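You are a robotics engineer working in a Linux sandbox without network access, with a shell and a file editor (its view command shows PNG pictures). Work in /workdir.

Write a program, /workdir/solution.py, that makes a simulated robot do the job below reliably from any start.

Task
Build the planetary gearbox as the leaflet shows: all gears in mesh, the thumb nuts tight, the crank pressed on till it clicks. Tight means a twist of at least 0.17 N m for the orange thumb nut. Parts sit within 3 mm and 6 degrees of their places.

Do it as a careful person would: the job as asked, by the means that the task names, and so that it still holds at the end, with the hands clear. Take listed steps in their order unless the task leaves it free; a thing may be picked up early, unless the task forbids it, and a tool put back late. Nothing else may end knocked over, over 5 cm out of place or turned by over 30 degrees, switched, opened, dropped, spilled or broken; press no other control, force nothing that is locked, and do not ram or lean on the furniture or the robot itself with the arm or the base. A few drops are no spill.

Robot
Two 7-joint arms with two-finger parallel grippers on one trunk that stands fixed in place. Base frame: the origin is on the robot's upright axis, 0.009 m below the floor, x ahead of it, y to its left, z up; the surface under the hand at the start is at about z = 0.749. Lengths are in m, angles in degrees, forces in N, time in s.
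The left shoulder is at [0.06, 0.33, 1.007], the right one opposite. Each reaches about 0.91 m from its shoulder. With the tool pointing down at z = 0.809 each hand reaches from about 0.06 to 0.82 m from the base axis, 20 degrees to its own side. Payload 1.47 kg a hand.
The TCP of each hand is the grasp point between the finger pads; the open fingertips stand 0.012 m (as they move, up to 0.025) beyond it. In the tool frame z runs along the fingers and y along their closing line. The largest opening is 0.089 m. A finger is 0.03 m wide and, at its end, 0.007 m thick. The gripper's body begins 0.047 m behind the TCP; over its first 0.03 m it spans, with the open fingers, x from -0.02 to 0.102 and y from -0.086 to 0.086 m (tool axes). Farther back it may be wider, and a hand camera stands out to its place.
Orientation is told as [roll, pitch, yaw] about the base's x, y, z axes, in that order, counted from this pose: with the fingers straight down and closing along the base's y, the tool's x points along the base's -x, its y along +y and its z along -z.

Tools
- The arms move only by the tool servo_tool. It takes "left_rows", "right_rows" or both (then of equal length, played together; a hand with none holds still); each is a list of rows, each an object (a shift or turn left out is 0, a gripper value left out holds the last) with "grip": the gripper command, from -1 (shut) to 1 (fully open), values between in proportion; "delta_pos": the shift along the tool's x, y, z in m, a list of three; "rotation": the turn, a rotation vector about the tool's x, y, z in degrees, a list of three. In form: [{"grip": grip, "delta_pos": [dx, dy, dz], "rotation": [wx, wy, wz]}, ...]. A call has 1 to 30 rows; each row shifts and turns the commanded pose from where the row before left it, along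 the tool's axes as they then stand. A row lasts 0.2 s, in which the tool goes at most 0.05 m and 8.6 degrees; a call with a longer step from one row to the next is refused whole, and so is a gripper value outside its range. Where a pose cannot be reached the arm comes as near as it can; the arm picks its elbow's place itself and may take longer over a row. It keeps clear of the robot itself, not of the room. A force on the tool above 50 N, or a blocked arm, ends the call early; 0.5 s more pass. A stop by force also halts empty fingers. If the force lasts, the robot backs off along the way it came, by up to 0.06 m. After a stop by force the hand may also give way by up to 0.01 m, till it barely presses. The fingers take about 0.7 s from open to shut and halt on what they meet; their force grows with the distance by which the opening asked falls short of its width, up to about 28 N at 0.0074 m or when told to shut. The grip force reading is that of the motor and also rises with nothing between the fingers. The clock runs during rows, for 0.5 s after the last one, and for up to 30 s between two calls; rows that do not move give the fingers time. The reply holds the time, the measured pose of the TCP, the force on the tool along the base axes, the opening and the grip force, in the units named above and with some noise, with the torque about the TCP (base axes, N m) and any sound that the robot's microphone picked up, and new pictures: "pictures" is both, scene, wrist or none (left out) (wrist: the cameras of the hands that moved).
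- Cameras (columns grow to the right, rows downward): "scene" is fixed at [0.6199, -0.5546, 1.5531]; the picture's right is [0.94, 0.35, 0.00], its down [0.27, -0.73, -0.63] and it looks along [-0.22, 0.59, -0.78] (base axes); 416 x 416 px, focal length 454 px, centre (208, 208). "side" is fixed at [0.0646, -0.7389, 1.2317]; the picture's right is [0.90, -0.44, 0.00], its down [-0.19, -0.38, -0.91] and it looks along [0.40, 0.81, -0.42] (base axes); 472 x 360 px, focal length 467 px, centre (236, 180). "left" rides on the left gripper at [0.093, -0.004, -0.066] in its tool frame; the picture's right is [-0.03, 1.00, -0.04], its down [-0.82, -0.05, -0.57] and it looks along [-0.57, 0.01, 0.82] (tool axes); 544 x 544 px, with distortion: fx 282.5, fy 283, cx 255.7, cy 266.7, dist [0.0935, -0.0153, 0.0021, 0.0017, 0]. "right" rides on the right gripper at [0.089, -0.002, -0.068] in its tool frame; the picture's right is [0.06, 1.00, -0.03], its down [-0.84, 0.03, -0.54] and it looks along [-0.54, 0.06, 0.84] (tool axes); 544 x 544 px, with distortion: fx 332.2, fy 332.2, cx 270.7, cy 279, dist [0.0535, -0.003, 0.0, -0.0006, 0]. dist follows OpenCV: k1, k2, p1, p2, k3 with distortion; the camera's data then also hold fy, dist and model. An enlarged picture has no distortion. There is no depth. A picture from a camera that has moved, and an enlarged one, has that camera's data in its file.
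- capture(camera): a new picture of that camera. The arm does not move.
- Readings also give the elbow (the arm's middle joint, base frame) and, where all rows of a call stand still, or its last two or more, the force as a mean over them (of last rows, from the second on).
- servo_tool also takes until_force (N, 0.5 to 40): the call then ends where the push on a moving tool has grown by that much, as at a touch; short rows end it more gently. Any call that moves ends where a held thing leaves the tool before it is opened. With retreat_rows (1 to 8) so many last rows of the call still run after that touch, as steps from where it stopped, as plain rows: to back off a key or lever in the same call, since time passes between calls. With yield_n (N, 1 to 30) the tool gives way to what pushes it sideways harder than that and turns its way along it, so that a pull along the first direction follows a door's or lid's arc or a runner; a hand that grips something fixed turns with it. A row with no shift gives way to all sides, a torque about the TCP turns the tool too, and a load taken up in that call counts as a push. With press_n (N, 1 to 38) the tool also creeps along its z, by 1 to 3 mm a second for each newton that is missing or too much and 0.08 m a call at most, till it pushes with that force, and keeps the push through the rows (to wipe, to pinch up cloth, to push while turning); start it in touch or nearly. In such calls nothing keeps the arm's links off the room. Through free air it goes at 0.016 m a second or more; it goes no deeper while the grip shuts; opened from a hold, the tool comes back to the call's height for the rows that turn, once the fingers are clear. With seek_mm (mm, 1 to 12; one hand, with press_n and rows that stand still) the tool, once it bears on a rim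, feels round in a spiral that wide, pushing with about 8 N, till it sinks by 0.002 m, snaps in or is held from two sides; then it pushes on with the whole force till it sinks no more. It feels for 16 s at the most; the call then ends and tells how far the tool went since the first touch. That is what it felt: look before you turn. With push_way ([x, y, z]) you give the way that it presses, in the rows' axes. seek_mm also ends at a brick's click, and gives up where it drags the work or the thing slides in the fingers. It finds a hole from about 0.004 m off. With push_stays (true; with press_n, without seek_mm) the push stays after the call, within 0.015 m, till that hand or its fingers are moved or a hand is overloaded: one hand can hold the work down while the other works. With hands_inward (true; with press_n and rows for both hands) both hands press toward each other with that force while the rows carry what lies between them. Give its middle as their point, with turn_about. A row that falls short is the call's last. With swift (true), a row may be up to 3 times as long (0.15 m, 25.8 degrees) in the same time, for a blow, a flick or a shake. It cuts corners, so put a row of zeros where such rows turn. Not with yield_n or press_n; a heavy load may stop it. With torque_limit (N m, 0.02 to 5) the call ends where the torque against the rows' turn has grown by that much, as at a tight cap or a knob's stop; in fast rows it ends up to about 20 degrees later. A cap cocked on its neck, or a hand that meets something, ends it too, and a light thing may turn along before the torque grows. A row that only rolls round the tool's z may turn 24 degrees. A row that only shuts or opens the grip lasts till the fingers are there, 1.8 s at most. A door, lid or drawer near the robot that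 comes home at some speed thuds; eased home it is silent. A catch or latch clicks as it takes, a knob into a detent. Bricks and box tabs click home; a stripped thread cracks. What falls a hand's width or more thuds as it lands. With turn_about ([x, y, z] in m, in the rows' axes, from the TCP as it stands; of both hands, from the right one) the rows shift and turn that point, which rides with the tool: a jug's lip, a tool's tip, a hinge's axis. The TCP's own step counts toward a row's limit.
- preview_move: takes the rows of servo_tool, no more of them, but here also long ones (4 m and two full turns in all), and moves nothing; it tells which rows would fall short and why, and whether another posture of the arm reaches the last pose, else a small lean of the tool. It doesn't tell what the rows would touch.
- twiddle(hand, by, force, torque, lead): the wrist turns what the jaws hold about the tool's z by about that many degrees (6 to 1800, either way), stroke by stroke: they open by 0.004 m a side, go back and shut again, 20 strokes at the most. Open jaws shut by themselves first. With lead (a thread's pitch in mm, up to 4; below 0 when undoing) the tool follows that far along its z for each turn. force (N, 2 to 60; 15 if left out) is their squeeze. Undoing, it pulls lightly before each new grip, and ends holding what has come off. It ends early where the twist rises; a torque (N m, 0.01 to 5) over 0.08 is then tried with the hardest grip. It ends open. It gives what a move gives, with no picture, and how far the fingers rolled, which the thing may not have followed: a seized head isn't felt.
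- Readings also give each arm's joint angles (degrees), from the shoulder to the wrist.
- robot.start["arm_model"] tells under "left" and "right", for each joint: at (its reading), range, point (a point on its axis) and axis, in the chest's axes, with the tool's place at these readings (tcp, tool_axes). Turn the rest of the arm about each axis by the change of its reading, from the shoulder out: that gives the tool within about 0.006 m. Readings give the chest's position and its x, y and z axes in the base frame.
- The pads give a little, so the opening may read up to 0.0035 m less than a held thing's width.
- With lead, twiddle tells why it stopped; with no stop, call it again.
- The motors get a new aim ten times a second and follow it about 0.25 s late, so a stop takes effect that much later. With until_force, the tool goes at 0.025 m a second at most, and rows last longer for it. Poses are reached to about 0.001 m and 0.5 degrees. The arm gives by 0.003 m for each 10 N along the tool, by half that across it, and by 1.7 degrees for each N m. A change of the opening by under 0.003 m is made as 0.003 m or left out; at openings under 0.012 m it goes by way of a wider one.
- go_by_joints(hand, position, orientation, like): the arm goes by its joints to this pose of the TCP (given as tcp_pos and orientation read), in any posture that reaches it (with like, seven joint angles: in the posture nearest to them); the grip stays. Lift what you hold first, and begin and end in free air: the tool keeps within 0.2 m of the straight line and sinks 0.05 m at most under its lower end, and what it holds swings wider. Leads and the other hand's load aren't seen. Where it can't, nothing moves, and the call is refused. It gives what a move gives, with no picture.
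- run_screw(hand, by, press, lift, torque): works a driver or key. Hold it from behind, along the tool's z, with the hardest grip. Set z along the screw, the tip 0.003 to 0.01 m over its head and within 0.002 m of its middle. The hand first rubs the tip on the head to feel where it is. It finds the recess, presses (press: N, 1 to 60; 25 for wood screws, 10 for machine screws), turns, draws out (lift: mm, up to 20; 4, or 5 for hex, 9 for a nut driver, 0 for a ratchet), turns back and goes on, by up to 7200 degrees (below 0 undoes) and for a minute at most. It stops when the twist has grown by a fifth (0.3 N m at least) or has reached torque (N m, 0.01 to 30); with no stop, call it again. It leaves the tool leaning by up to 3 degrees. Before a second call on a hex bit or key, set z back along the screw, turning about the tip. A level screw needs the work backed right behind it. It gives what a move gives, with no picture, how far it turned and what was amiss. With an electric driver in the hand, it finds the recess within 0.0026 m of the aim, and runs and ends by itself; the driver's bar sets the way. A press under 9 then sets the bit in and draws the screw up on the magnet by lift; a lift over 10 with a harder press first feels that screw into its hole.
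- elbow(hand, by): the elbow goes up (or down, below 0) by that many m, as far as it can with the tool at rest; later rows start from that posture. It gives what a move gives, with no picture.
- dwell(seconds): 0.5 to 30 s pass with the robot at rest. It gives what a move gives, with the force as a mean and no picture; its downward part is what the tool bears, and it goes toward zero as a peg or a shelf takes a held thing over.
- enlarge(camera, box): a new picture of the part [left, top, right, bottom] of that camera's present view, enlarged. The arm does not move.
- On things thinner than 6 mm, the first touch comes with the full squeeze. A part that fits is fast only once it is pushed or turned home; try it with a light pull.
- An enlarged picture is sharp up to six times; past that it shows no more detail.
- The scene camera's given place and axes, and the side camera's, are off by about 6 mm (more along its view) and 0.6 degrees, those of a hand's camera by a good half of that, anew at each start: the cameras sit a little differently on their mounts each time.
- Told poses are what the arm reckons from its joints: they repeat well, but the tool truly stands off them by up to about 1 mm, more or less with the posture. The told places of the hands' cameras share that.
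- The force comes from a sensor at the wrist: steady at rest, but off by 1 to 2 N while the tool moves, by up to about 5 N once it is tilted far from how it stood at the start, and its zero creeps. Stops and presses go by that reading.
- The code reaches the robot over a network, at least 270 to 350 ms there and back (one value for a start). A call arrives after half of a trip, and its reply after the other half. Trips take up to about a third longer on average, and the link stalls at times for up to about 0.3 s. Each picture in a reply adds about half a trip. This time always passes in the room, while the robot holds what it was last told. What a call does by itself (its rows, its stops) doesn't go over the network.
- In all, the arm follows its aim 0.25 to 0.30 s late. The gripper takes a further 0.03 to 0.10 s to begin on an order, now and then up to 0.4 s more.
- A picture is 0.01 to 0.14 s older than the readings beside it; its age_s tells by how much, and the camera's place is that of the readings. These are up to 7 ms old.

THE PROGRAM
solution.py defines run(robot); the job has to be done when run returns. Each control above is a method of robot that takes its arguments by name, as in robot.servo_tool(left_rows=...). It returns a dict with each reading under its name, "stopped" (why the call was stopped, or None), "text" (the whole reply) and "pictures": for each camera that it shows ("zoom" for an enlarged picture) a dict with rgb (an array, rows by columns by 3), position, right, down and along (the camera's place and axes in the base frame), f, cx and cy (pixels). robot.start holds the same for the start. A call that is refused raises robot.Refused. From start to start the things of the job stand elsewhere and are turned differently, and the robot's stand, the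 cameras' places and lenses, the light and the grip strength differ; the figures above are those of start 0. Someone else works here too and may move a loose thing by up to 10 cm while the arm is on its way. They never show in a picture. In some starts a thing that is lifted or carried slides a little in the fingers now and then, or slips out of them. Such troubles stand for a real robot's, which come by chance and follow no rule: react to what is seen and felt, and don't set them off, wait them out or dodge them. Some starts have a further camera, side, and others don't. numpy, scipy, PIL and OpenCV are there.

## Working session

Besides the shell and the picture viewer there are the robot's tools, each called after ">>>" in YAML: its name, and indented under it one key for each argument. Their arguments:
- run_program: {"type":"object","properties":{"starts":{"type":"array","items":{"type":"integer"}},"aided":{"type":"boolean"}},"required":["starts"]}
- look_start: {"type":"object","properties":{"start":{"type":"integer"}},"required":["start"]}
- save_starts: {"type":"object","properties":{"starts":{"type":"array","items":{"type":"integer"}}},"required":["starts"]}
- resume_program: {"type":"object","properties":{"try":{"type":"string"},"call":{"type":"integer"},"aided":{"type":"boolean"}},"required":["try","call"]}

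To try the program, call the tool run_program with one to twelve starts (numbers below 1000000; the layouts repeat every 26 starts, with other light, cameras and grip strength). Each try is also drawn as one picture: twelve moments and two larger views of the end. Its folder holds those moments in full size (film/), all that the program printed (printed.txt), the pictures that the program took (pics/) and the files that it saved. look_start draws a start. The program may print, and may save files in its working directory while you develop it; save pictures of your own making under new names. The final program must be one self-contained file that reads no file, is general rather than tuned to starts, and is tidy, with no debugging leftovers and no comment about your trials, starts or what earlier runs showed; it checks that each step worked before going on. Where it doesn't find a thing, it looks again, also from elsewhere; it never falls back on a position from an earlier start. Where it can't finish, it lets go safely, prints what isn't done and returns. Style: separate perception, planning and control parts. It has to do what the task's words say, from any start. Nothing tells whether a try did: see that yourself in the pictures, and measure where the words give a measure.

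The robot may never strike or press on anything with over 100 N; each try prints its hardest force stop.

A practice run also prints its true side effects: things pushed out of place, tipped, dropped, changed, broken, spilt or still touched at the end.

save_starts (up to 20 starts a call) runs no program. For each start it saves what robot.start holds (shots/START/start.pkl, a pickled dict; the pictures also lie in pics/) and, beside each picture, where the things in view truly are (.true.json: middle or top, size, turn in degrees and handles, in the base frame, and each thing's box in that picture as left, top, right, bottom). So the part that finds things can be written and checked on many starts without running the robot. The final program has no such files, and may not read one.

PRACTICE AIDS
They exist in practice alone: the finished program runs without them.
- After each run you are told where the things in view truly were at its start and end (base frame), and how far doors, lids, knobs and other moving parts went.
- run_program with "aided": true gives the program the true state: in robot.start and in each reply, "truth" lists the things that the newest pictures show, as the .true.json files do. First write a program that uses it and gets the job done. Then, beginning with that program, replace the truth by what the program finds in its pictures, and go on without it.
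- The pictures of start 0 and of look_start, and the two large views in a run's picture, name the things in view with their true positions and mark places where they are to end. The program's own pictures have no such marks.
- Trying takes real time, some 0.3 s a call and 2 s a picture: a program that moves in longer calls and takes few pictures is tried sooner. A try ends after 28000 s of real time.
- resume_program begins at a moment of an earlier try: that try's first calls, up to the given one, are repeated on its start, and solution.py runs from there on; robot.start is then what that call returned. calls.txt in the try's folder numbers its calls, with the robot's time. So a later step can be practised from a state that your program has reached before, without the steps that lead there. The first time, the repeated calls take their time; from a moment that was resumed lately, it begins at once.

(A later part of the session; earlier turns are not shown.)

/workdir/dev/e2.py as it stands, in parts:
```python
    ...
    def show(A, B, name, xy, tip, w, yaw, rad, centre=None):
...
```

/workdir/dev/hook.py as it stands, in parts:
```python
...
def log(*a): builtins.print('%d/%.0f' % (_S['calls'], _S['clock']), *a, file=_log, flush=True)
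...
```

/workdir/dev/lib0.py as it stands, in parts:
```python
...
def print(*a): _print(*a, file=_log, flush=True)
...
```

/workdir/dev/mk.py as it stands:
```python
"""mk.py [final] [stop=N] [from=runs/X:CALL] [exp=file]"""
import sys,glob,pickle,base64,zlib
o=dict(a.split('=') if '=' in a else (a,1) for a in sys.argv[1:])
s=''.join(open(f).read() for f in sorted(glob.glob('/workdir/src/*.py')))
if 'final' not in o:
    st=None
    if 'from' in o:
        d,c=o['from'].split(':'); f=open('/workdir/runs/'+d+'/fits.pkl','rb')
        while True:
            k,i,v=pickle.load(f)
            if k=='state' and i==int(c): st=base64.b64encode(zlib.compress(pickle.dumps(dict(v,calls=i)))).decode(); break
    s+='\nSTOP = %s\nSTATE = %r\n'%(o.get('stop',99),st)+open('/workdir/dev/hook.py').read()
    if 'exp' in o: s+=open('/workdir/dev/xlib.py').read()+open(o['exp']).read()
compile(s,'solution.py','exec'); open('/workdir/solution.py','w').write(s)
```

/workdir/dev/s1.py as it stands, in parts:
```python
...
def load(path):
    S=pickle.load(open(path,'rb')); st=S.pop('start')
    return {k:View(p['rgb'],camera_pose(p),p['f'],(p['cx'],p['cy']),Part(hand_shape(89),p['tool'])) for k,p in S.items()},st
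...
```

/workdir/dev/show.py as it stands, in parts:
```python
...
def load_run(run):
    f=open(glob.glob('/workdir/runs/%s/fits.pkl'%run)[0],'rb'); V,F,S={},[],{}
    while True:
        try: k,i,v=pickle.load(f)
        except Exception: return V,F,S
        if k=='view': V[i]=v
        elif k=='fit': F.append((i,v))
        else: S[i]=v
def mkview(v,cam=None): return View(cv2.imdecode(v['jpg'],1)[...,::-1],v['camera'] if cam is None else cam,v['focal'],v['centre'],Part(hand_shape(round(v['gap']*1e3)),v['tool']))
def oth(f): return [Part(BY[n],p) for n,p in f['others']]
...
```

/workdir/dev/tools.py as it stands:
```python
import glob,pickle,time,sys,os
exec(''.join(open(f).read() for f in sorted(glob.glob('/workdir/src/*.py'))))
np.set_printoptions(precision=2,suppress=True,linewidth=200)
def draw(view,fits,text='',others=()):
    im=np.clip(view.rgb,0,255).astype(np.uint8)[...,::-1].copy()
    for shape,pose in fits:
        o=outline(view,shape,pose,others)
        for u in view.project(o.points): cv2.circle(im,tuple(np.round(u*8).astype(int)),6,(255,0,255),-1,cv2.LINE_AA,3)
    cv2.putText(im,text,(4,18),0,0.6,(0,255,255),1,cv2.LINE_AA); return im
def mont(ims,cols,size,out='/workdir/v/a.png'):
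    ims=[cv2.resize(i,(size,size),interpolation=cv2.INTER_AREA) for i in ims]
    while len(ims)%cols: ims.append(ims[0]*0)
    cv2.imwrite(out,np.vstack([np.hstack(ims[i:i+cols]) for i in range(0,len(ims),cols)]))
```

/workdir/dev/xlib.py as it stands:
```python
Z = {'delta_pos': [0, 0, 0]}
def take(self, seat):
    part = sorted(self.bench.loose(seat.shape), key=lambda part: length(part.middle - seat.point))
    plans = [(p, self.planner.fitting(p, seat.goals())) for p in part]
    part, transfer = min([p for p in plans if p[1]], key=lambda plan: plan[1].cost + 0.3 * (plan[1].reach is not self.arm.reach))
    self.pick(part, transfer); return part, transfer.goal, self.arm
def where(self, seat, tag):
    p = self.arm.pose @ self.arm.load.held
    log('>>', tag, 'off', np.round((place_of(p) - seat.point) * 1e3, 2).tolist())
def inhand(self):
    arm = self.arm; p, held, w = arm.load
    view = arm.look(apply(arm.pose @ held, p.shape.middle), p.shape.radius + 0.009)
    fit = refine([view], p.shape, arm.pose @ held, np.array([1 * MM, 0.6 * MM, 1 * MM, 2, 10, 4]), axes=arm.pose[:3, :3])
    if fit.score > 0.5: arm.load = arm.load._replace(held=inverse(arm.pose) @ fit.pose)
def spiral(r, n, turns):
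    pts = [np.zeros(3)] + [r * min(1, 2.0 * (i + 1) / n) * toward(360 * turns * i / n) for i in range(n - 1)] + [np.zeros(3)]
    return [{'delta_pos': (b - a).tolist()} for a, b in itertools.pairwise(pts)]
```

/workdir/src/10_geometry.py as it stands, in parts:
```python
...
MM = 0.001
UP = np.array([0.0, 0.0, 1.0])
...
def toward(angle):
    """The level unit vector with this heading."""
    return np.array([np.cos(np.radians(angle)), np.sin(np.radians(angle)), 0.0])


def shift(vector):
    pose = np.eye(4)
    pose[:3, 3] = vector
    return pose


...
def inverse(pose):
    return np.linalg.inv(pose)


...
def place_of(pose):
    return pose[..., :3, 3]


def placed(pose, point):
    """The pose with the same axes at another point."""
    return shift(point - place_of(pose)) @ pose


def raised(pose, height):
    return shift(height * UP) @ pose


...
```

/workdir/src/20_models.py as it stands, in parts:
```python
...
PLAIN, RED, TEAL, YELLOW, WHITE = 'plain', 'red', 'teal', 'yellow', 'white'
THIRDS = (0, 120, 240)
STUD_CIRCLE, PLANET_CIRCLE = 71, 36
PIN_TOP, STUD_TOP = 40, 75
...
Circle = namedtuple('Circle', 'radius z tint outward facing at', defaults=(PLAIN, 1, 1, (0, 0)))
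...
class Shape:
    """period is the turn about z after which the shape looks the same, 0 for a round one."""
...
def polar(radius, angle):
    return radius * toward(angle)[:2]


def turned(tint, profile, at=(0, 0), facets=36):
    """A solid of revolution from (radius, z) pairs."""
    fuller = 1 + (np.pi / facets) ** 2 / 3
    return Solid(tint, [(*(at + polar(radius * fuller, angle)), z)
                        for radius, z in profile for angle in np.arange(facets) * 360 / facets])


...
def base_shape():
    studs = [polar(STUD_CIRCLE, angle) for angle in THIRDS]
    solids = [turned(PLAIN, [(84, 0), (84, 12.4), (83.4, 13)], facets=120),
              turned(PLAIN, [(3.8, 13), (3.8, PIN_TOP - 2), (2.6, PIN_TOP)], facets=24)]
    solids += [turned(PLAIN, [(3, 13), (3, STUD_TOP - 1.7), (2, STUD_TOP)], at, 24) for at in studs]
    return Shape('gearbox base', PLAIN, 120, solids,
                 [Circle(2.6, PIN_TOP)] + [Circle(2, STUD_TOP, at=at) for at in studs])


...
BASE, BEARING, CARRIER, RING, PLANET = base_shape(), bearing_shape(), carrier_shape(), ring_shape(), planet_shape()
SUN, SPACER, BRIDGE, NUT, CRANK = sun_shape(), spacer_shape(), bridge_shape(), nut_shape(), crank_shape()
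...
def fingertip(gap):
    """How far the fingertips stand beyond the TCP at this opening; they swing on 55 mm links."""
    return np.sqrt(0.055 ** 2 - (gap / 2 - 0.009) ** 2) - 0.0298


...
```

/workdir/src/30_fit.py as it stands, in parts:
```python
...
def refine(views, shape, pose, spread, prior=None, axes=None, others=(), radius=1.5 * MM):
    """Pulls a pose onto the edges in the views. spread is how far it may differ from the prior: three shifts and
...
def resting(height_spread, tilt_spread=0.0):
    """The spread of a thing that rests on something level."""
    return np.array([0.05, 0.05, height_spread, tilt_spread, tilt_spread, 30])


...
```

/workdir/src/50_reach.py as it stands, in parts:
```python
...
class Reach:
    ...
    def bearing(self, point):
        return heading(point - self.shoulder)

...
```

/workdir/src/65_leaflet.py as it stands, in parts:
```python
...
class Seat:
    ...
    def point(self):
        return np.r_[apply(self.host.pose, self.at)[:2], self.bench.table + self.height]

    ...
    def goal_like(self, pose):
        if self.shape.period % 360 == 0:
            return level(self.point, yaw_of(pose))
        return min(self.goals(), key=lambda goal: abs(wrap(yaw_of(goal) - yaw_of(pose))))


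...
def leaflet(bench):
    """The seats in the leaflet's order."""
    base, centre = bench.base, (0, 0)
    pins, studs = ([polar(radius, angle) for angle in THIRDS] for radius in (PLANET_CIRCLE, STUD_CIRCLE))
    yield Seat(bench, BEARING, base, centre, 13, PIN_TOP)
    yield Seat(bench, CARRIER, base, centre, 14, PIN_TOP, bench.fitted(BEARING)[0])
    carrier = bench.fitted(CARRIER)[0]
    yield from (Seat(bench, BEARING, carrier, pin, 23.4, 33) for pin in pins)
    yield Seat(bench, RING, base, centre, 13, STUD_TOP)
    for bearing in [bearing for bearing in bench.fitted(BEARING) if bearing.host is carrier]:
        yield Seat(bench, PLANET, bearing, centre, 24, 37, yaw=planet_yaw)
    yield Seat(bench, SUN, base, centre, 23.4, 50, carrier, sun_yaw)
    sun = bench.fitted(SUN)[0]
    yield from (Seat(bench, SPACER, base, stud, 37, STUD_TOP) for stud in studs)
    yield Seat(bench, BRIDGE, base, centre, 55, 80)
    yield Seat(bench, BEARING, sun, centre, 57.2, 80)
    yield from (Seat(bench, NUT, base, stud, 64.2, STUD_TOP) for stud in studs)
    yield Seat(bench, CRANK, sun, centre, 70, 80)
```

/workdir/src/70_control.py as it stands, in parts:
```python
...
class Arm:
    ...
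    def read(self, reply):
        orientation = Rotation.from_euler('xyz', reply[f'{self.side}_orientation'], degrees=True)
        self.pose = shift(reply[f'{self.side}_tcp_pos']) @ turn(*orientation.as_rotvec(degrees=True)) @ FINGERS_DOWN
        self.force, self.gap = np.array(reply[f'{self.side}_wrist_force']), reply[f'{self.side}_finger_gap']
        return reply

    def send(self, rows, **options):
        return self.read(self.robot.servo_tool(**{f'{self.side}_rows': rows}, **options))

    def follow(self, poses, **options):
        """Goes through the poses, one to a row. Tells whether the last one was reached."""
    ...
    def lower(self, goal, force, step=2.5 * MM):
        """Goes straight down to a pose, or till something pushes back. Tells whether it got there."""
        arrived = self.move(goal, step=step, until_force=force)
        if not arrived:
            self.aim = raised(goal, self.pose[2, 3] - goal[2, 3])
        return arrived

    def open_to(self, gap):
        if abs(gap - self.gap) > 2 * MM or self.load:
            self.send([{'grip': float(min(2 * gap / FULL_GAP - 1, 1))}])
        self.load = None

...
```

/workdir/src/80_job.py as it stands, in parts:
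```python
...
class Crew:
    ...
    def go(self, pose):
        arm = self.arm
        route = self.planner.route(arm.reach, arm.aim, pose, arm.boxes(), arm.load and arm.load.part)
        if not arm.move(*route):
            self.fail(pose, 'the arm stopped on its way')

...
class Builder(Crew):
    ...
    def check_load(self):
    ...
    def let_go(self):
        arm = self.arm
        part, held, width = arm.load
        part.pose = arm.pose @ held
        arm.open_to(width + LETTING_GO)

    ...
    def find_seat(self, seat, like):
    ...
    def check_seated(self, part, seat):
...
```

View /workdir/v/a.png

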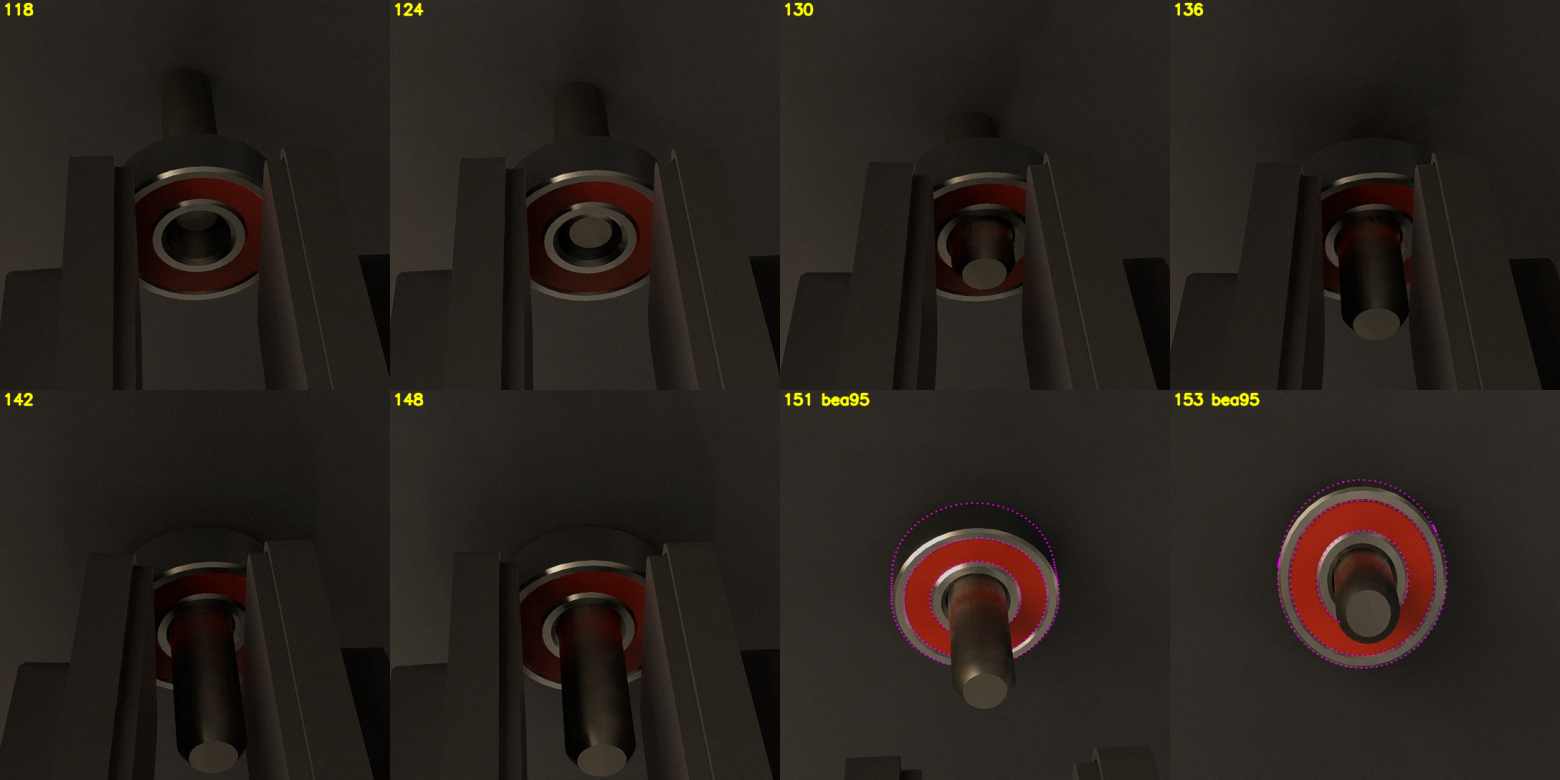

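```bash
cd /workdir; python3 - <<'E'
import json,glob
f=glob.glob('shots/0/pics/*scene.true.json')[0]
d=json.load(open(f)); 
seen=set()
for t in (d if isinstance(d,list) else d['things']):
    if t['name'] not in seen: print(t); seen.add(t['name'])
E
cat dev/opt.py; cat src/60_plan.py src/50_reach.py
```

```text
{'name': 'gearbox base', 'centre': [0.431, 0.039, 0.787], 'size': [0.168, 0.168, 0.075], 'yaw': -78.0, 'tilt': 0, 'foot_top_z': [0.749, 0.824], 'box': [187, 174, 262, 250]}
{'name': 'red bearing', 'centre': [0.481, -0.103, 0.753], 'size': [0.022, 0.022, 0.007], 'yaw': 104.0, 'tilt': 0, 'foot_top_z': [0.749, 0.756], 'box': [219, 271, 230, 282]}
{'name': 'planet carrier', 'centre': [0.552, 0.223, 0.758], 'size': [0.074, 0.082, 0.018], 'yaw': -50.0, 'tilt': 0, 'foot_top_z': [0.749, 0.768], 'box': [276, 160, 308, 188]}
{'name': 'ring gear', 'centre': [0.371, 0.31, 0.761], 'size': [0.141, 0.143, 0.024], 'yaw': -157.0, 'tilt': 0, 'foot_top_z': [0.749, 0.773], 'box': [209, 112, 262, 155]}
{'name': 'planet gear', 'centre': [0.557, 0.023, 0.762], 'size': [0.041, 0.041, 0.025], 'yaw': 29.0, 'tilt': 0, 'foot_top_z': [0.749, 0.774], 'box': [267, 229, 287, 248]}
{'name': 'sun gear', 'centre': [0.339, -0.303, 0.777], 'size': [0.041, 0.041, 0.056], 'yaw': 14.0, 'tilt': 0, 'foot_top_z': [0.749, 0.805], 'box': [103, 328, 126, 353]}
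{'name': 'three-armed bridge', 'centre': [0.473, -0.217, 0.754], 'size': [0.141, 0.125, 0.009], 'yaw': -99.0, 'tilt': 0, 'foot_top_z': [0.749, 0.758], 'box': [153, 282, 230, 344]}
{'name': 'white spacer', 'centre': [0.518, 0.326, 0.758], 'size': [0.015, 0.015, 0.018], 'yaw': 168.0, 'tilt': 0, 'foot_top_z': [0.749, 0.767], 'box': [290, 139, 297, 148]}
exec(open('/workdir/dev/t1.py').read().split("if __name__")[0])
def smooth(vs,shape,pose,sig=.3*MM,others=()):
    tot=[]
    for v in vs:
        e=outline(v,shape,pose,others,coarseness=.5); px=v.pixel_size(apply(pose,shape.middle)); s=max(sig/px,.8)
        f,st=nearest_edges(edge_profiles(v,e,int(3*s)+3),np.zeros(len(e.points)),1.5*s); tot.append(np.exp(-.5*(f/s)**2)*st**2/(st**2+.05**2))
    return np.concatenate(tot).mean()
def optimise(vs,make,x,pose,spread,steps=(.6,.3,.3,.15)):
    x=dict(x)
    def ev(x,pose):
        sh=make(**x); p=refine(vs,sh,pose,spread,radius=.8*MM).pose; return smooth(vs,sh,p),p
    best,pose=ev(x,pose); print('start',best)
    for st in steps:
        for k in x:
            for d in (st,-st):
                moved=False
                while True:
                    y=dict(x); y[k]=round(y[k]+d,2)
                    try: s,p=ev(y,pose)
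                    except Exception: break
                    if s<=best+3e-4: break
                    best,pose,x,moved=s,p,y,True
                if moved: break
    print(round(best,3),x,'tilt',pose[2,:3],'z',pose[2,3]); return make(**x),pose
def nut(h=13,z0=2,r=12.5,rv=11.7,c=1,ri=5.6):
    lobe=[(radius-inset,half,z) for radius,half in ((rv-.4,3),(r-.3,1.3),(r,.4)) for inset,z in ((c,z0),(0,z0+c),(0,h-c),(c,h))]
    return Shape('n',RED,30,[turned(RED,[(rv-c,z0),(rv,z0+c),(rv,h-c),(rv-c,h)])]+[spoke(RED,a,lobe) for a in range(0,360,30)],[Circle(ri,h,RED,-1)])
def crank(r=10,h=15,L=38,w=7,t=8.5,re=7.5,r1=6.2,r2=7.3,z2=26,H=30,hole=4.5):
    return Shape('c',RED,360,[turned(RED,[(r-.4,0),(r,.4),(r,h-1),(r-.8,h)]),bar(RED,0,0,L,w,t),turned(RED,[(re,0),(re,t),(r1,t+1.5)],(L,0)),turned(RED,[(r1,t+1.5),(r2,z2),(r2-.7,H-1.3),(r2-2.8,H)],(L,0))],[Circle(hole,0,facing=-1)])
def sun(t=17.7,b=17.7,rh=8,h=27.6,H=56,z0=0):
    flank=[(14.6,1.75),(16.3,2.1),(18,1.8),(19.5,1.1),(20.6,.4)]
    co=[(r,w,z) for r,w in flank for z in (z0+2,t-2)]+[(r,w,z) for r,w in ((14.6,.6),(20.6,.15)) for z in (z0,t)]
    return Shape('s',RED,30,[turned(RED,[(14.6,z0),(15,z0+.4),(15,b-.4),(14.6,b)]),turned(RED,[(rh,b),(rh,h-.4),(rh-.4,h)]),turned(PLAIN,[(3.8,h),(3.8,H-2),(2.6,H)],facets=24)]+[spoke(RED,a,co) for a in range(0,360,30)],[Circle(2.6,H)])
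def ring(wr=2.8,wt=.9,rt=51.5,zc=21.5,w2=1,w3=.3,h=24,ro=62.92,ri=57.3,rl=9,hole=3.4,z1=1):
    lugs=[polar(71,a) for a in THIRDS]
    wall=[(r,w,z) for r,w in ((ri,5.1),(ro,5.52)) for z in (0,h)]
    tooth=[(r,w,z) for r,w in ((ri+.1,wr),(rt,wt)) for z in (z1,zc)]+[(r,w,z) for r,w in ((ri+.1,w2),(rt,w3)) for z in (0,h)]
    return Shape('r',TEAL,120,[spoke(TEAL,a,c) for a in range(5,360,10) for c in (wall,tooth)]+[bar(TEAL,a,60,71,rl,h) for a in THIRDS]+[turned(TEAL,[(rl,0),(rl,h)],at) for at in lugs],[Circle(hole,h,TEAL,-1,at=at) for at in lugs])
if __name__=='__main__':
  import inspect; ims=[]
  for name in sys.argv[1:]:
    make,xy={'sun':(sun,(.339,-.303)),'nut':(nut,(.39,-.123)),'crank':(crank,(.565,-.10)),'ring':(ring,(.367,.318))}[name]; shape=make()
    vs=[V(M.S6[k]) for k in M.N(name)]; zt=M.ZT[M.S6[name+'_0']['side']]/1e3
    g=level([*xy,zt]); gs=all_turns(shape,g); sp=resting(1e-6)
    if name=='crank': gs=sum((all_turns(shape,raised(g,.0095)@turn(x=s)@shift(-shape.middle)) for s in (90,-90)),[]); sp=np.array([.05,.05,.002,10,10,30])
    pose=locate(vs[-1],shape,gs,.012,sp).pose; print(name,zt)
    shape,pose=optimise(vs,make,{k:p.default for k,p in inspect.signature(make).parameters.items()},pose,sp)
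    ims+=[draw(v,[(shape,pose)]) for v in vs[-2:]]
  mont(ims,4,480,'/workdir/v/%s.png'%sys.argv[1])
# ----------------------------------------------------------------------------------------------------------------
# Planning: grasps, places to set things down, viewpoints and routes
# ----------------------------------------------------------------------------------------------------------------

Grasp = namedtuple('Grasp', 'tool width cost')  # tool is the hand's pose in the frame of the part
Transfer = namedtuple('Transfer', 'cost reach grasp opening goal')

STRAIGHT, LEANING, FOR_RIGHTING = (0,), (0, 15, 25, 35, 45, -15), (-10, -17)
WIDEST_LEAN = 57


def grasps(part, leans, to_fit=False):
    """The ways to take a part with the closing line level, the pads as low as they may go."""
    frame = part.pose if part.upright else shift([*part.middle[:2], part.cloud[:, 2].min()])
    posed = inverse(frame) @ part.pose
    for hold in HOLDS[part.shape]:
        contacts = apply(posed, [np.r_[hold.at, z] * MM for z in np.linspace(hold.low, hold.high, 8)])
        floor, tip = (hold.low if part.upright else 1.6) * MM, fingertip(hold.width * MM)
        for angle, lean in itertools.product(hold.headings if hold.fits or not to_fit else (), leans):
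            line = posed[:3, :3] @ toward(angle)
            if abs(line[2]) > 0.13:
                continue
            axes, found = hand_pose(0, heading(line) - 90, lean), []
            for slide in (0,) if part.upright and not lean else np.arange(-16, 17, 2) * MM:
                point = contacts.mean(axis=0) + slide * toward(heading(line) - 90)
                point[2] = floor + 15 * MM * abs(axes[2, 0])
                tool = placed(axes, point - tip * axes[:3, 2])
                local = apply(inverse(tool), contacts)
                bite = np.minimum(15 * MM - np.abs(local[:, 0]), tip - local[:, 2]).max()
                if bite > 2.5 * MM:
                    found.append(Grasp(inverse(posed) @ tool, hold.width * MM, 4 * MM / bite + abs(lean) / 50))
            yield from sorted(found, key=lambda grasp: grasp.cost)[:1 if part.upright else None]


def lean_of(tool):
    return np.degrees(np.arctan2(tool[2, 0], -tool[2, 2]))


class Planner:
    def __init__(self, bench, reaches):
        self.bench, self.reaches = bench, reaches
        self.failures = []

    def wariness(self, reach, tool):
        """The cost of a pose for being like one in which something went wrong."""
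        return sum(max(0.0, 1 - length(turn_of(inverse(pose) @ tool)) / 50)
                   for failed, pose in self.failures
                   if failed is reach and length(place_of(pose) - place_of(tool)) < 0.04)

    def obstacles(self, but=None):
        """Points on everything that stands on the bench, and the room to be left round each."""
        parts = np.vstack([np.empty((0, 3))] + [part.cloud for part in self.bench.parts if part is not but])
        return np.vstack([parts, self.bench.clutter]), np.r_[np.zeros(len(parts)), [12 * MM] * len(self.bench.clutter)]

    def clearance(self, reach, tool, boxes, obstacles):
        """How far the hand's boxes and the forearm keep from the obstacles and, but for the fingers, the bench."""
        points, room = obstacles
        slack = np.where(boxes[:, 1, 2] > -0.005, 0, 3 * MM)
        middles, halves = boxes.mean(axis=1), np.ptp(boxes, axis=1) / 2
        undersides = apply(tool, middles)[:, 2] - halves @ np.abs(tool[2, :3]) - slack
        gaps = [0.03, undersides[slack > 0].min() - self.bench.table]
        close = (np.abs(points[:, :2] - tool[:2, 3]).max(axis=1) < 0.22) & (points[:, 2] > undersides.min() - 0.04)
        local, heights, local_room = apply(inverse(tool), points[close]), points[close, 2], room[close]
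        for middle, half, underside, margin in zip(middles, halves, undersides, slack):
            tall = heights > underside - 0.04
            distances = length(np.maximum(np.abs(local[tall] - middle) - half, 0)) - local_room[tall]
            gaps.append(distances.min(initial=1) - margin)
        joints = (*reach.joints(tool), apply(tool, [0, 0, -0.2]))
        lowest = min(joint[2] for joint in joints) - reach.GIRTH
        tall = points[points[:, 2] > lowest - 0.03]
        gaps += [distance_to_segment(tall, *link).min(initial=1) - reach.GIRTH for link in itertools.pairwise(joints)]
        return min(*gaps, lowest - self.bench.table)

    def crowding(self, reach, tool, gap, obstacles):
        clearance = self.clearance(reach, tool, hand_boxes(gap), obstacles)
        return (3 * MM / clearance) ** 2 if clearance > 1 * MM else np.inf

    def picks(self, part, options):
        """The workable ways to pick a part up, as transfers without a goal, the cheapest first."""
        obstacles, found = self.obstacles(but=part), []
        own = part.cloud, np.zeros(len(part.shape.cloud))
        for grasp, reach in itertools.product(options, self.reaches):
            tool = part.pose @ grasp.tool
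            cost = grasp.cost + reach.strain(tool)
            if cost < np.inf and self.clearance(reach, tool, hand_boxes(grasp.width + 6 * MM), own) > 1 * MM:
                for spare, penalty in ((14 * MM, 0.0), (7 * MM, 0.4)):
                    crowding = self.crowding(reach, tool, grasp.width + spare, obstacles)
                    total = cost + crowding + penalty + self.wariness(reach, tool)
                    found.append(Transfer(total, reach, grasp, grasp.width + spare, None))
                    if crowding < 0.4:
                        break
        return sorted((pick for pick in found if pick.cost < np.inf), key=lambda pick: pick.cost)

    def cheapest(self, part, transfers):
        """The best of the transfers, counting what it takes to put the part at the goal; None if none will do."""
        obstacles, known, best = self.obstacles(but=part), {}, None
        for transfer in sorted(transfers, key=lambda transfer: transfer.cost):
            if best and transfer.cost >= best.cost:
                break
            reach, tool, gap = transfer.reach, transfer.goal @ transfer.grasp.tool, transfer.grasp.width + LETTING_GO
            key = reach, gap, (tool.round(4) + 0.0).tobytes()
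            if key not in known:
                known[key] = reach.strain(tool)
                if known[key] < np.inf:
                    known[key] += self.crowding(reach, tool, gap, obstacles) + self.wariness(reach, tool)
            if transfer.cost + known[key] < (best.cost if best else np.inf):
                best = transfer._replace(cost=transfer.cost + known[key])
        return best

    def fitting(self, part, goals):
        """The transfer that takes a part straight to one of the goals."""
        picks = self.picks(part, grasps(part, STRAIGHT, to_fit=True)) if part.upright else []
        return self.cheapest(part, [
            pick._replace(goal=goal, cost=pick.cost + abs(wrap(yaw_of(goal) - yaw_of(part.pose))) / 1000)
            for pick, goal in itertools.product(picks, goals)])

    def free_spots(self, part, destination):
        """Free places from which an arm can take a part on to its destination, each with a cost."""
        low, high, table = BENCH_LOW, BENCH_HIGH, self.bench.table
        grid = np.mgrid[low[0]:high[0]:0.01, low[1]:high[1]:0.01].reshape(2, -1).T
        inside = -(grid @ self.bench.extent[:, :2].T + self.bench.extent[:, 2]).max(axis=1)
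        room = cKDTree(self.obstacles(but=part)[0][:, :2]).query(grid)[0] - part.shape.radius
        usable = (inside > min(part.shape.radius, 0.04)) & (room > 8 * MM)
        spots = np.c_[grid, np.full(len(grid), table), 0.015 / room][usable]
        for spot in thinned(spots[np.argsort(spots[:, 3])], [0.06, 0.06, 1, np.inf]):
            onward = min(reach.ease(spot[:3]) + reach.ease(destination) for reach in self.reaches)
            if onward < np.inf:
                yield spot[:3], spot[3] + 2 * onward + length(spot[:3] - part.middle)

    def relay(self, part, destination):
        """The transfer that sets a part down as it lies, where it is handier."""
        rest = shift(-np.r_[part.middle[:2], part.cloud[:, 2].min()]) @ part.pose
        if part.upright:
            rest = turn(z=yaw_of(part.pose)) @ lying(part.shape, 0)
        picks = self.picks(part, grasps(part, LEANING))
        picks = [pick for reach in self.reaches for pick in [pick for pick in picks if pick.reach is reach][:3]]
        transfers = []
        for pick, (spot, cost), yaw in itertools.product(picks, self.free_spots(part, destination),
                                                         range(-150, 181, 30)):
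            goal = level(spot, yaw) @ rest
            cost += abs(yaw) / 500 + 1 - goal[:3, 2] @ toward(pick.reach.bearing(spot))
            transfers.append(pick._replace(goal=goal, cost=pick.cost + cost))
        return self.cheapest(part, transfers)

    def righting(self, part, destination):
        """The transfer that turns a lying part so nearly upright that it settles on its foot."""
        spots, transfers, seen = list(self.free_spots(part, destination)), [], set()
        for pick in self.picks(part, grasps(part, FOR_RIGHTING)):
            axis = pick.grasp.tool[2, :3]
            short = np.degrees(np.arctan2(axis[0], -axis[2])) % 360 - WIDEST_LEAN
            key = pick.reach, pick.grasp.tool.tobytes()
            if short > 125 or key in seen:
                continue
            seen.add(key)
            tool = hand_pose(0, 180, WIDEST_LEAN + min(short, 0))
            rest = tool @ inverse(pick.grasp.tool)
            foot = apply(rest, part.shape.corners)[:, 2].min()
            fall = max(0.0, foot - apply(tool, box_corners(hand_boxes(pick.grasp.width)))[:, 2].min() + 1 * MM)
            rest = shift(-np.r_[apply(rest, part.shape.middle)[:2], foot - fall]) @ rest
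            transfers += [pick._replace(goal=level(spot, pick.reach.bearing(spot) + aside) @ rest,
                                        cost=pick.cost + cost + max(short, 0) / 20 + fall / (3 * MM))
                          for (spot, cost), aside in itertools.product(spots, (0, -12, 12)) if fall < 8 * MM]
        return self.cheapest(part, transfers)

    def viewpoints(self, reach, mount, point, radius, like, boxes, but=None):
        """Poses from which the hand's camera looks steeply down on a ball, those nearest to a given pose first."""
        obstacles, found = self.obstacles(but), []
        for extra, lean, yaw in itertools.product((0, 0.05, 0.12), (0, 20, 40), range(-160, 181, 20)):
            distance = max(0.17, 2.4 * radius) + extra
            slant = np.arcsin(radius / distance) + np.radians(4)
            tool = hand_pose(0, heading(like[:3, 1]) - 90 + yaw, lean)
            tool = placed(tool, point - apply(tool, place_of(mount) + distance * np.r_[-np.sin(slant), 0, np.cos(slant)]))
            cost = reach.strain(tool) / 2 + abs(yaw) / 120 + abs(lean - lean_of(like)) / 30 + extra * 8
            if cost < np.inf:
                found.append((cost + self.wariness(reach, tool), tool))
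        return (tool for _, tool in sorted(found, key=lambda pair: pair[0])
                if self.clearance(reach, tool, boxes, obstacles) > 15 * MM)

    def route(self, reach, start, goal, boxes, but=None):
        """The corners of the lowest way up, across and down that keeps clear of everything."""
        obstacles = self.obstacles(but)
        for height in self.bench.table + np.array([0.07, 0.1, 0.13, 0.16, 0.2, 0.25, 0.31, 0.38]):
            first, last = (raised(pose, max(0.0, height - pose[2, 3])) for pose in (start, goal))
            if all(self.clearance(reach, pose, boxes, obstacles) > 12 * MM
                   for pose in (first, *reach.line(first, last, 0.02))):
                break
        return [pose for pose, then in ((first, start), (last, goal)) if pose[2, 3] > then[2, 3] + 1 * MM] + [goal]


# ----------------------------------------------------------------------------------------------------------------
# Planning: what an arm reaches
# ----------------------------------------------------------------------------------------------------------------

ROW_SHIFT, ROW_TURN = 0.04, 7.5


def hand_pose(point, yaw, lean=0.0):
    """The tool at a point with its camera looking toward yaw; a lean swings the fingers toward the camera's side."""
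    return level(point, yaw) @ turn(y=lean) @ FINGERS_DOWN


class Reach:
    """An arm seen as a shoulder, an elbow above the line to the wrist, and a wrist that can't turn all round."""

    UPPER_ARM, FOREARM, WRIST_OFFSET, HAND, GIRTH = 0.2977, 0.3512, 0.076, 0.247, 0.055

    def __init__(self, shoulder):
        self.shoulder = shoulder

    def bearing(self, point):
        return heading(point - self.shoulder)

    def distance(self, point):
        return length((point - self.shoulder)[:2])

    def coordinates(self, pose):
        """Place, lean (a rotation vector) and twist, which is 0 with the camera away from the shoulder."""
        lean = swing(-UP, pose[:3, 2])
        return np.r_[place_of(pose), lean, wrap(yaw_of(turn(*-lean) @ pose) - self.bearing(place_of(pose)))]

    def pose_at(self, coordinates):
        point, lean, twist = coordinates[:3], coordinates[3:6], coordinates[6]
        return shift(point) @ turn(*lean) @ hand_pose(0, twist + self.bearing(point) + 180)

    def joints(self, pose):
        """The places of the elbow, of the wrist's joint and of the top of the hand."""
        along = pose[:3, 2]
        top = place_of(pose) - self.HAND * along
        wrist = top - self.WRIST_OFFSET * unit(np.cross(along, toward(self.bearing(top) + 90)))
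        span = np.clip(length(wrist - self.shoulder), 0.1, self.UPPER_ARM + self.FOREARM)
        out = (span ** 2 + self.UPPER_ARM ** 2 - self.FOREARM ** 2) / (2 * span)
        line = unit(wrist - self.shoulder)
        rise = np.sqrt(max(self.UPPER_ARM ** 2 - out ** 2, 0)) * unit(UP - line * line[2])
        return self.shoulder + out * line + rise, wrist, top

    def strain(self, pose):
        """0 for an easy pose, 1 or more near a limit and infinite beyond it."""
        _, wrist, top = self.joints(pose)
        along, bearing = pose[:3, 2], self.bearing(top)
        sideways, inward = (np.degrees(np.arcsin(along @ toward(bearing + angle))) for angle in (90, 180))
        shares = np.array([(length(wrist - self.shoulder) - 0.59) / 0.045,
                           (0.3 - self.distance(top)) / 0.08,
                           (abs(self.coordinates(pose)[6]) + abs(sideways) - 125) / 33,
                           (abs(sideways) - 5) / 35, (inward - 10) / 25])
        return np.inf if shares.max() > 1 else (np.maximum(shares, 0) ** 2).sum()

    def ease(self, point):
        """The strain of working straight down on a point."""
        return self.strain(hand_pose(point + 0.03 * UP, self.bearing(point) + 180))

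    def line(self, start, end, step=ROW_SHIFT):
        """The poses of the rows that lead from one pose to another."""
        first, last = self.coordinates(start), self.coordinates(end)
        count = max(1, int(np.ceil(length(last[:3] - first[:3]) / step - 1e-6)))
        while True:
            poses = [self.pose_at(stage) for stage in np.linspace(first, last, count + 1)]
            widest = max(length(turn_of(inverse(before) @ after)) for before, after in itertools.pairwise(poses))
            if widest <= ROW_TURN:
                return poses[1:]
            count = int(np.ceil(count * widest / ROW_TURN))
```

```bash
cd /workdir; cat src/40_survey.py
```

```text
# ----------------------------------------------------------------------------------------------------------------
# Perception: the bench as a whole
# ----------------------------------------------------------------------------------------------------------------

BENCH_LOW, BENCH_HIGH = np.array([0.17, -0.72, 0.70]), np.array([1.1, 0.72, 1.08])
CELL = 1.5 * MM

Patch = namedtuple('Patch', 'tint middle radius')


def cover(view, things):
    """The pixels that the things cover."""
    mask = np.zeros(view.rgb.shape[:2], np.uint8)
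    for thing in things:
        for solid in thing.shape.solids:
            pixels = np.clip(view.project(apply(thing.pose, solid.corners)), -5000, 5000)
            cv2.fillConvexPoly(mask, cv2.convexHull(pixels.astype(np.int32)), 1)
    return mask


def hand_mask(view):
    return cv2.dilate(cover(view, [view.hand]), np.ones((25, 25))) > 0


def stereo_points(first, second):
    """Points on whatever has a pattern, from two views that were taken side by side."""
    left, right = (first, second) if first.local(place_of(second.camera))[0] > 0 else (second, first)
    baseline = place_of(right.camera) - place_of(left.camera)
    down = unit(np.cross(left.camera[:3, 2], baseline))
    axes = np.c_[unit(baseline), down, np.cross(unit(baseline), down)]
    lens = np.array([[left.focal, 0, left.centre[0]], [0, left.focal, left.centre[1]], [0, 0, 1]])
    greys, masks, margin = [], [], 128
    for view in (left, right):
        warp = lens @ axes.T @ view.camera[:3, :3] @ inverse(lens)
        grey = cv2.warpPerspective(np.sqrt(255 * view.rgb.mean(axis=2)), warp, tuple(view.size),
                                   borderMode=cv2.BORDER_REPLICATE)
        greys.append(np.pad(grey.round().astype(np.uint8), ((0, 0), (margin, 0))))
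        masks.append(hand_mask(view))
    matcher = cv2.StereoSGBM_create(0, margin, 7, P1=300, P2=1500, disp12MaxDiff=1, preFilterCap=31,
                                    uniquenessRatio=20, speckleWindowSize=300, speckleRange=1)
    disparity = matcher.compute(*greys)[:, margin:] / 16
    rows, columns = np.indices(disparity.shape, dtype=np.float32)
    sources = (columns - disparity).astype(np.float32)
    slopes = [cv2.Sobel(grey[:, margin:], cv2.CV_32F, 1, 0) for grey in greys]
    mine, other = slopes[0], cv2.remap(slopes[1] * ~masks[1], sources, rows, cv2.INTER_LINEAR)
    likeness = 2 * cv2.blur(mine * other, (11, 11)) / (cv2.blur(mine ** 2 + other ** 2, (11, 11)) + 20)
    good = (disparity > 8) & (sources > 3) & (likeness > 0.85) & (np.abs(mine) > 16) & ~masks[0]
    local = np.c_[columns[good], rows[good], np.ones(good.sum())] @ inverse(lens).T
    points = place_of(left.camera) + local * (left.focal * length(baseline) / disparity[good, None]) @ axes.T
    return points[np.all((points > BENCH_LOW) & (points < BENCH_HIGH), axis=1)]


def commonest_height(points):
    counts, edges = np.histogram(points[:, 2], np.arange(BENCH_LOW[2], BENCH_LOW[2] + 0.1, 2 * MM))
    return edges[np.convolve(counts, np.hanning(9), 'same').argmax()]


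class PlanView:
    """A view redrawn as seen from straight above the bench."""

    def __init__(self, view, table):
        xs, ys = (np.arange(BENCH_LOW[axis], BENCH_HIGH[axis], CELL) for axis in (0, 1))
        self.view = view
        self.points = np.stack(np.broadcast_arrays(xs[:, None], ys[None], table + 10 * MM), axis=-1)
        self.pixels = view.project(self.points).astype(np.float32)
        self.rgb = cv2.remap(view.rgb, self.pixels, None, cv2.INTER_LINEAR, borderMode=cv2.BORDER_REFLECT)

    def open_cells(self, known):
        """The cells that are in view and covered neither by the hand nor by one of the known things."""
        covered = cv2.dilate(cover(self.view, known), np.ones((9, 9))) | hand_mask(self.view)
        return cv2.remap(1 - covered, self.pixels, None, cv2.INTER_NEAREST)

    def dark_disc(self, radius, seen):
        """Where a disc of this radius is most evenly darker than what lies round it, if anywhere."""
        light = cv2.GaussianBlur(tint_strength(self.rgb, PLAIN), (0, 0), 1)
        light[seen == 0], votes = np.nan, 0.0
        for angle in range(0, 360, 10):
            inner, outer = (np.roll(light, -np.round(polar(radius + step, angle) / CELL).astype(int), (0, 1))
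                            for step in (-8 * MM, 14 * MM))
            votes = votes + np.nan_to_num(np.clip((outer - inner) / 0.3, -1, 1)) / 36
        votes = cv2.GaussianBlur(votes, (0, 0), 2)
        best = np.unravel_index(votes.argmax(), votes.shape)
        return [Patch(PLAIN, self.points[best], radius)] if votes[best] > 0.35 else []

    def tinted(self, tint, seen):
        """The patches that have clearly more of a tint than what lies round them."""
        strength = tint_strength(self.rgb, tint)
        offset = 3 if tint == WHITE else -1
        background = cv2.medianBlur(np.uint8(np.clip((strength - offset) * 90, 0, 255)), 71) / 90 + offset
        mask = seen & (strength - background > {RED: 0.08, TEAL: 0.12, YELLOW: 0.15, WHITE: 0.2}[tint])
        if tint == WHITE:
            mask &= tint_strength(self.rgb, PLAIN) - strength < 0.2
        mask = cv2.morphologyEx(mask, cv2.MORPH_CLOSE, np.ones((3, 3)))
        contours = cv2.findContours(mask, cv2.RETR_EXTERNAL, cv2.CHAIN_APPROX_SIMPLE)[0]
        circles = [cv2.minEnclosingCircle(contour) for contour in contours
                   if cv2.contourArea(cv2.convexHull(contour)) * CELL ** 2 > 40 * MM ** 2]
        return [Patch(tint, self.points[round(row), round(column)], radius * CELL)
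                for (column, row), radius in circles]

    def patches(self, tint, known):
        seen = self.open_cells(known)
        return self.dark_disc(BASE.footprint, seen) if tint == PLAIN else self.tinted(tint, seen)


def could_be(patch, shape):
    return patch.tint == shape.tint and 0.55 * shape.footprint < patch.radius < 2.2 * shape.radius


def identify(view, patch, shapes, floor, tumbled, others=()):
    """Which of the shapes suits a patch best, and its fit. A tumbled part may lie any way up."""
    fits = []
    for shape in shapes:
        for tilt in (0, *(RESTS.get(shape, ()) if tumbled or shape is CRANK else ())):
            guesses = all_turns(shape, shift([*patch.middle[:2], floor]) @ lying(shape, tilt))
            radius = abs(patch.radius - shape.footprint) + 0.2 * shape.radius + 8 * MM
            fits.append((shape, locate(view, shape, guesses, radius, resting(4 * MM, 5 if tilt else 0), others)))
    return max(fits, key=lambda pair: pair[1].score)


def calibrate(views, points):
    """The camera's error on its mount, and the true place of one point that each view has measured."""
    seen = np.array([view.local(point) for view, point in zip(views, points)])

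    def misses(values):
        error = shift(values[:3] * MM) @ turn(*values[3:6])
        off = np.array([apply(inverse(view.camera @ error), values[6:] * MM) for view in views]) - seen
        in_depth = unit(seen) * (off * unit(seen)).sum(axis=1)[:, None]
        return np.r_[(off - 0.85 * in_depth).ravel() / (0.15 * MM), values[:3] / 5, values[3:6] / 0.5]

    values = least_squares(misses, np.r_[np.zeros(6), np.mean(points, axis=0) / MM]).x
    values = least_squares(misses, values, loss='soft_l1').x
    return shift(values[:3] * MM) @ turn(*values[3:6]), values[6:] * MM, np.std(misses(values))


class Bench:
    """What is known of the bench: its height, the things of the kit, and points on everything else."""

    def __init__(self):
        self.table = None
        self.parts = []
        self.clutter = np.empty((0, 3))
        self.extent = None

    @property
    def base(self):
        return self.all(BASE)[0]

    def all(self, shape):
        return [part for part in self.parts if part.shape is shape]

    def fitted(self, shape):
        return [part for part in self.parts if part.host and part.shape is shape]

    def loose(self, shape):
        return [part for part in self.all(shape) if not part.host]

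    def missing(self):
        return [shape for shape, count in KIT.items() if len(self.all(shape)) < count]

    def near(self, point, radius, but=None):
        return [part for part in self.parts
                if part is not but and length((part.middle - point)[:2]) < radius + part.shape.radius]

    def put(self, part, pose):
        """Gives a part a new pose, and with it all that rides on it."""
        for rider in self.parts:
            if rider.host is part:
                self.put(rider, pose @ inverse(part.pose) @ rider.pose)
        part.pose = pose

    def set_table(self, height):
        for part in self.parts:
            part.pose = raised(part.pose, height - self.table)
        self.table = height

    def take_stock(self, points):
        """Keeps the points that belong to no part as clutter, and the area over which the parts lie as safe ground."""
        clouds = np.vstack([part.cloud for part in self.parts])
        self.extent = ConvexHull(clouds[:, :2]).equations
        points = points[points[:, 2] > self.table + 15 * MM]
        points = points[cKDTree(clouds * [1, 1, 0.5]).query(points * [1, 1, 0.5])[0] > 22 * MM]
        crowd = cKDTree(points)
        tops = thinned(points, 10 * MM)
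        tops = tops[crowd.query_ball_point(tops, 12 * MM, return_length=True) > 25]
        columns = np.vstack([tops - depth * UP for depth in np.arange(0, 0.35, 0.02)])
        self.clutter = thinned(columns[columns[:, 2] > self.table], 15 * MM)
```

```bash
cd /workdir; cat > /tmp/a.py <<'E'
__name__='x'
exec(open('/workdir/dev/show.py').read())
V,F,S=load_run('013_start0'); 
def mk(top,ch,pt=40):
    studs = [polar(STUD_CIRCLE, angle) for angle in THIRDS]
    solids = [turned(PLAIN, [(84, 0), (84, top-ch), (84-ch, top)], facets=120), turned(PLAIN, [(3.8, top), (3.8, pt - 2), (2.6, pt)], facets=24)]
    solids += [turned(PLAIN, [(3, top), (3, STUD_TOP - 1.7), (2, STUD_TOP)], at, 24) for at in studs]
    return Shape('gearbox base', PLAIN, 120, solids,[Circle(2.6, pt)] + [Circle(2, STUD_TOP, at=at) for at in studs])
for ids,f in F:
    if f['shape']=='gearbox base' and f['score']>.6:
        v=mkview(V[ids[0]],f['cameras'][0]); T=V[ids[0]]['table']
        if ids[0]<94: continue
        for top,ch in ((13,.6),(14,.6),(14,1),(14,1.5)):
            r=refine([v],mk(top,ch),f['pose'],resting(.003),others=oth(f)); print(ids,top,ch,(place_of(r.pose)-[0,0,T])*1e3,round(r.score,2))
E
python3 /tmp/a.py
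```

```text
[102] 13 0.6 [430.84  38.51   0.89] 0.8
[102] 14 0.6 [430.86  38.6   -0.06] 0.78
[102] 14 1 [430.85  38.53   0.35] 0.82
[102] 14 1.5 [430.83  38.5    0.78] 0.84
[103] 13 0.6 [431.08  39.03  -0.49] 1.0
[103] 14 0.6 [430.85  38.23   0.85] 1.0
[103] 14 1 [430.82  38.2    0.94] 1.0
[103] 14 1.5 [430.85  38.23   0.85] 1.0
[120] 13 0.6 [431.26  38.59   0.89] 0.84
[120] 14 0.6 [431.25  38.6   -0.12] 0.85
[120] 14 1 [431.25  38.6    0.28] 0.86
[120] 14 1.5 [431.26  38.59   0.78] 0.86
```

```bash
cd /workdir; python3 - <<'E'
import re
def sub(f,a,b):
    s=open(f).read(); assert a in s,a; open(f,'w').write(s.replace(a,b))
sub('src/20_models.py',"(84, 12.4), (83.4, 13)]","(84, 13.4), (83.4, 14)]")
sub('src/20_models.py',"[(3.8, 13), (3.8, PIN","[(3.8, 14), (3.8, PIN")
sub('src/20_models.py',"[(3, 13), (3, STUD","[(3, 14), (3, STUD")
f='src/65_leaflet.py'
sub(f,"centre, 13, PIN_TOP","centre, 14.5, PIN_TOP"); sub(f,"CARRIER, base, centre, 14,","CARRIER, base, centre, 14.6,")
sub(f,"pin, 23.4, 33","pin, 24, 34"); sub(f,"RING, base, centre, 13","RING, base, centre, 14"); sub(f,"centre, 24, 37","centre, 24.4, 38")
sub(f,"centre, 23.4, 50","centre, 24, 50"); sub(f,"stud, 37,","stud, 38,"); sub(f,"centre, 55, 80","centre, 56, 81"); sub(f,"57.2, 80","58.2, 81"); sub(f,"64.2","65.2"); sub(f,"70, 80","70, 81")
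sub('src/70_control.py','''    def open_to(self, gap):''','''    def press(self, height, force):
        """Pushes straight down till the tool comes to a stop near this height, or the force is reached.
        Under load the arm would swing away from its shoulder, so each step also aims against that."""
        spot, inward = place_of(self.pose), -toward(self.reach.bearing(place_of(self.pose)))
        upright, sliding_force, sunk = self.aim, 0.0, 0.0
        for _ in range(40):
            way = self.pose[2, 3] - height
            if self.force[2] > force or (way < 1.5 * MM and self.force[2] > sliding_force + 5):
                break
            step = min(4 * MM, (force + 3 - self.force[2]) * 0.4 * MM)
            aside = 0.4 * max(step - sunk - 1 * MM, 0) * inward + 0.15 * MM * self.force + 0.5 * (spot - place_of(self.pose))
            move = np.r_[aside[:2], -step]
            before = self.pose[2, 3]
            stopped = self.send([{'delta_pos': (move @ self.aim[:3, :3]).tolist()}])['stopped']
            self.aim = self.pose if stopped else shift(move) @ self.aim
            sunk = before - self.pose[2, 3]
            if sunk > 1.5 * MM:
                sliding_force = self.force[2]
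        lowest = self.pose[2, 3]
        self.follow([placed(upright, np.r_[spot[:2], lowest + 2 * MM])])
        return lowest

    def open_to(self, gap):''')
E
cat > dev/x2.py <<'E'
PUSH = {BEARING: (14.5, 7), CARRIER: (16, 9.4), PLANET: (6, 25), SUN: (10, 27.8), BRIDGE: (18, 9.2), CRANK: (4, 14.1)}
def experiment(self, seat):
    part, goal, arm = take(self, seat); T = self.bench.table
    self.find_seat(seat, goal @ inverse(arm.load.held)); self.check_load()
    tool = seat.goal_like(goal) @ inverse(arm.load.held)
    self.go(raised(tool, (STUD_TOP + 22) * MM - seat.height)); arm.lower(raised(tool, seat.entry - seat.height + 5 * MM), 5, step=5 * MM)
    arm.lower(raised(tool, -2 * MM), 2.5, step=1.5 * MM); where(self, seat, 'touch')
    off = (arm.pose @ arm.load.held)[2, 3] - seat.point[2]
    if seat.shape is not BEARING and off > 1 * MM:
        arm.press(tool[2, 3], 8); where(self, seat, 'pressed+2'); inhand(self)
        arm.lower(raised(tool, -2 * MM), 2.5, step=1.5 * MM); where(self, seat, 'touch')
        off = (arm.pose @ arm.load.held)[2, 3] - seat.point[2]
    self.let_go()
    if off > 1 * MM and seat.shape in PUSH:
        gap, top = np.array(PUSH[seat.shape]) * MM
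        over = placed(arm.aim, place_of(part.pose) + (top + fingertip(gap) + 4 * MM) * UP)
        if seat.shape is not BEARING: arm.move(raised(arm.aim, 0.03), raised(over, 0.02))
        arm.move(over); arm.open_to(gap)
        h = seat.point[2] + top + fingertip(gap)
        arm.lower(raised(over, -0.012), 2, step=1.5 * MM)
        low = arm.press(h, 38); log('>> pressed to', (low - h) * 1e3)
        part.pose = placed(part.pose, seat.point + (low - h) * UP)
        for _ in range(2): arm.move(raised(over, 0.0))
    self.check_seated(part, seat)
E
python3 dev/mk.py from=013_start0:94 exp=dev/x2.py stop=6
```

```text
(no output)
```

>>> resume_program:
  try: "013_start0"
  call: 94

```text
start 0: the program ran to its end; ended at 394 s after 150 calls; force stops 0; side effects: none; picture: runs/019_start0/film.png
truly, at the start (base frame, m): gearbox base middle [0.431, 0.039, 0.787], turned -78.0 degrees; red bearing middle [0.481, -0.103, 0.753], turned 104.0 degrees; red bearing middle [0.359, -0.085, 0.753], turned 155.0 degrees; red bearing middle [0.281, 0.07, 0.753], turned 145.0 degrees; red bearing middle [0.327, 0.186, 0.753], turned -36.0 degrees; red bearing middle [0.261, 0.213, 0.753], turned 35.0 degrees; planet carrier middle [0.552, 0.223, 0.758], turned -50.0 degrees; ring gear middle [0.371, 0.31, 0.761], turned -157.0 degrees; planet gear middle [0.557, 0.023, 0.762], turned 29.0 degrees; planet gear middle [0.593, 0.384, 0.762], turned -69.0 degrees; planet gear middle [0.446, 0.21, 0.762], turned 35.0 degrees; sun gear middle [0.339, -0.303, 0.777], turned 14.0 degrees; three-armed bridge middle [0.473, -0.217, 0.754], turned -99.0 degrees; white spacer middle [0.518, 0.326, 0.758], turned 168.0 degrees; white spacer middle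 [0.631, -0.175, 0.758], turned -167.0 degrees; white spacer middle [0.324, -0.042, 0.758], turned 93.0 degrees
truly, at the end (base frame, m): gearbox base middle [0.431, 0.039, 0.787], turned -78.0 degrees; red bearing middle [0.466, 0.045, 0.777], turned 107.0 degrees; red bearing middle [0.408, 0.066, 0.777], turned -178.0 degrees; red bearing middle [0.431, 0.039, 0.767], turned 148.0 degrees; red bearing middle [0.419, 0.005, 0.777], turned -39.0 degrees; red bearing middle [0.261, 0.213, 0.753], turned 35.0 degrees; planet carrier middle [0.428, 0.03, 0.773], turned -110.0 degrees; ring gear middle [0.429, 0.031, 0.775], turned 162.0 degrees; planet gear middle [0.557, 0.023, 0.762], turned 29.0 degrees; planet gear middle [0.593, 0.384, 0.762], turned -69.0 degrees; planet gear middle [0.446, 0.21, 0.762], turned 35.0 degrees; sun gear middle [0.339, -0.303, 0.777], turned 14.0 degrees; three-armed bridge middle [0.473, -0.217, 0.754], turned -99.0 degrees; white spacer middle [0.518, 0.326, 0.758], turned 168.0 degrees; white spacer middle [0.631, -0.175, 0.758], turned -167.0 degrees; white spacer middle [0.324, -0.042, 0.758], turned 93.0 degrees
```

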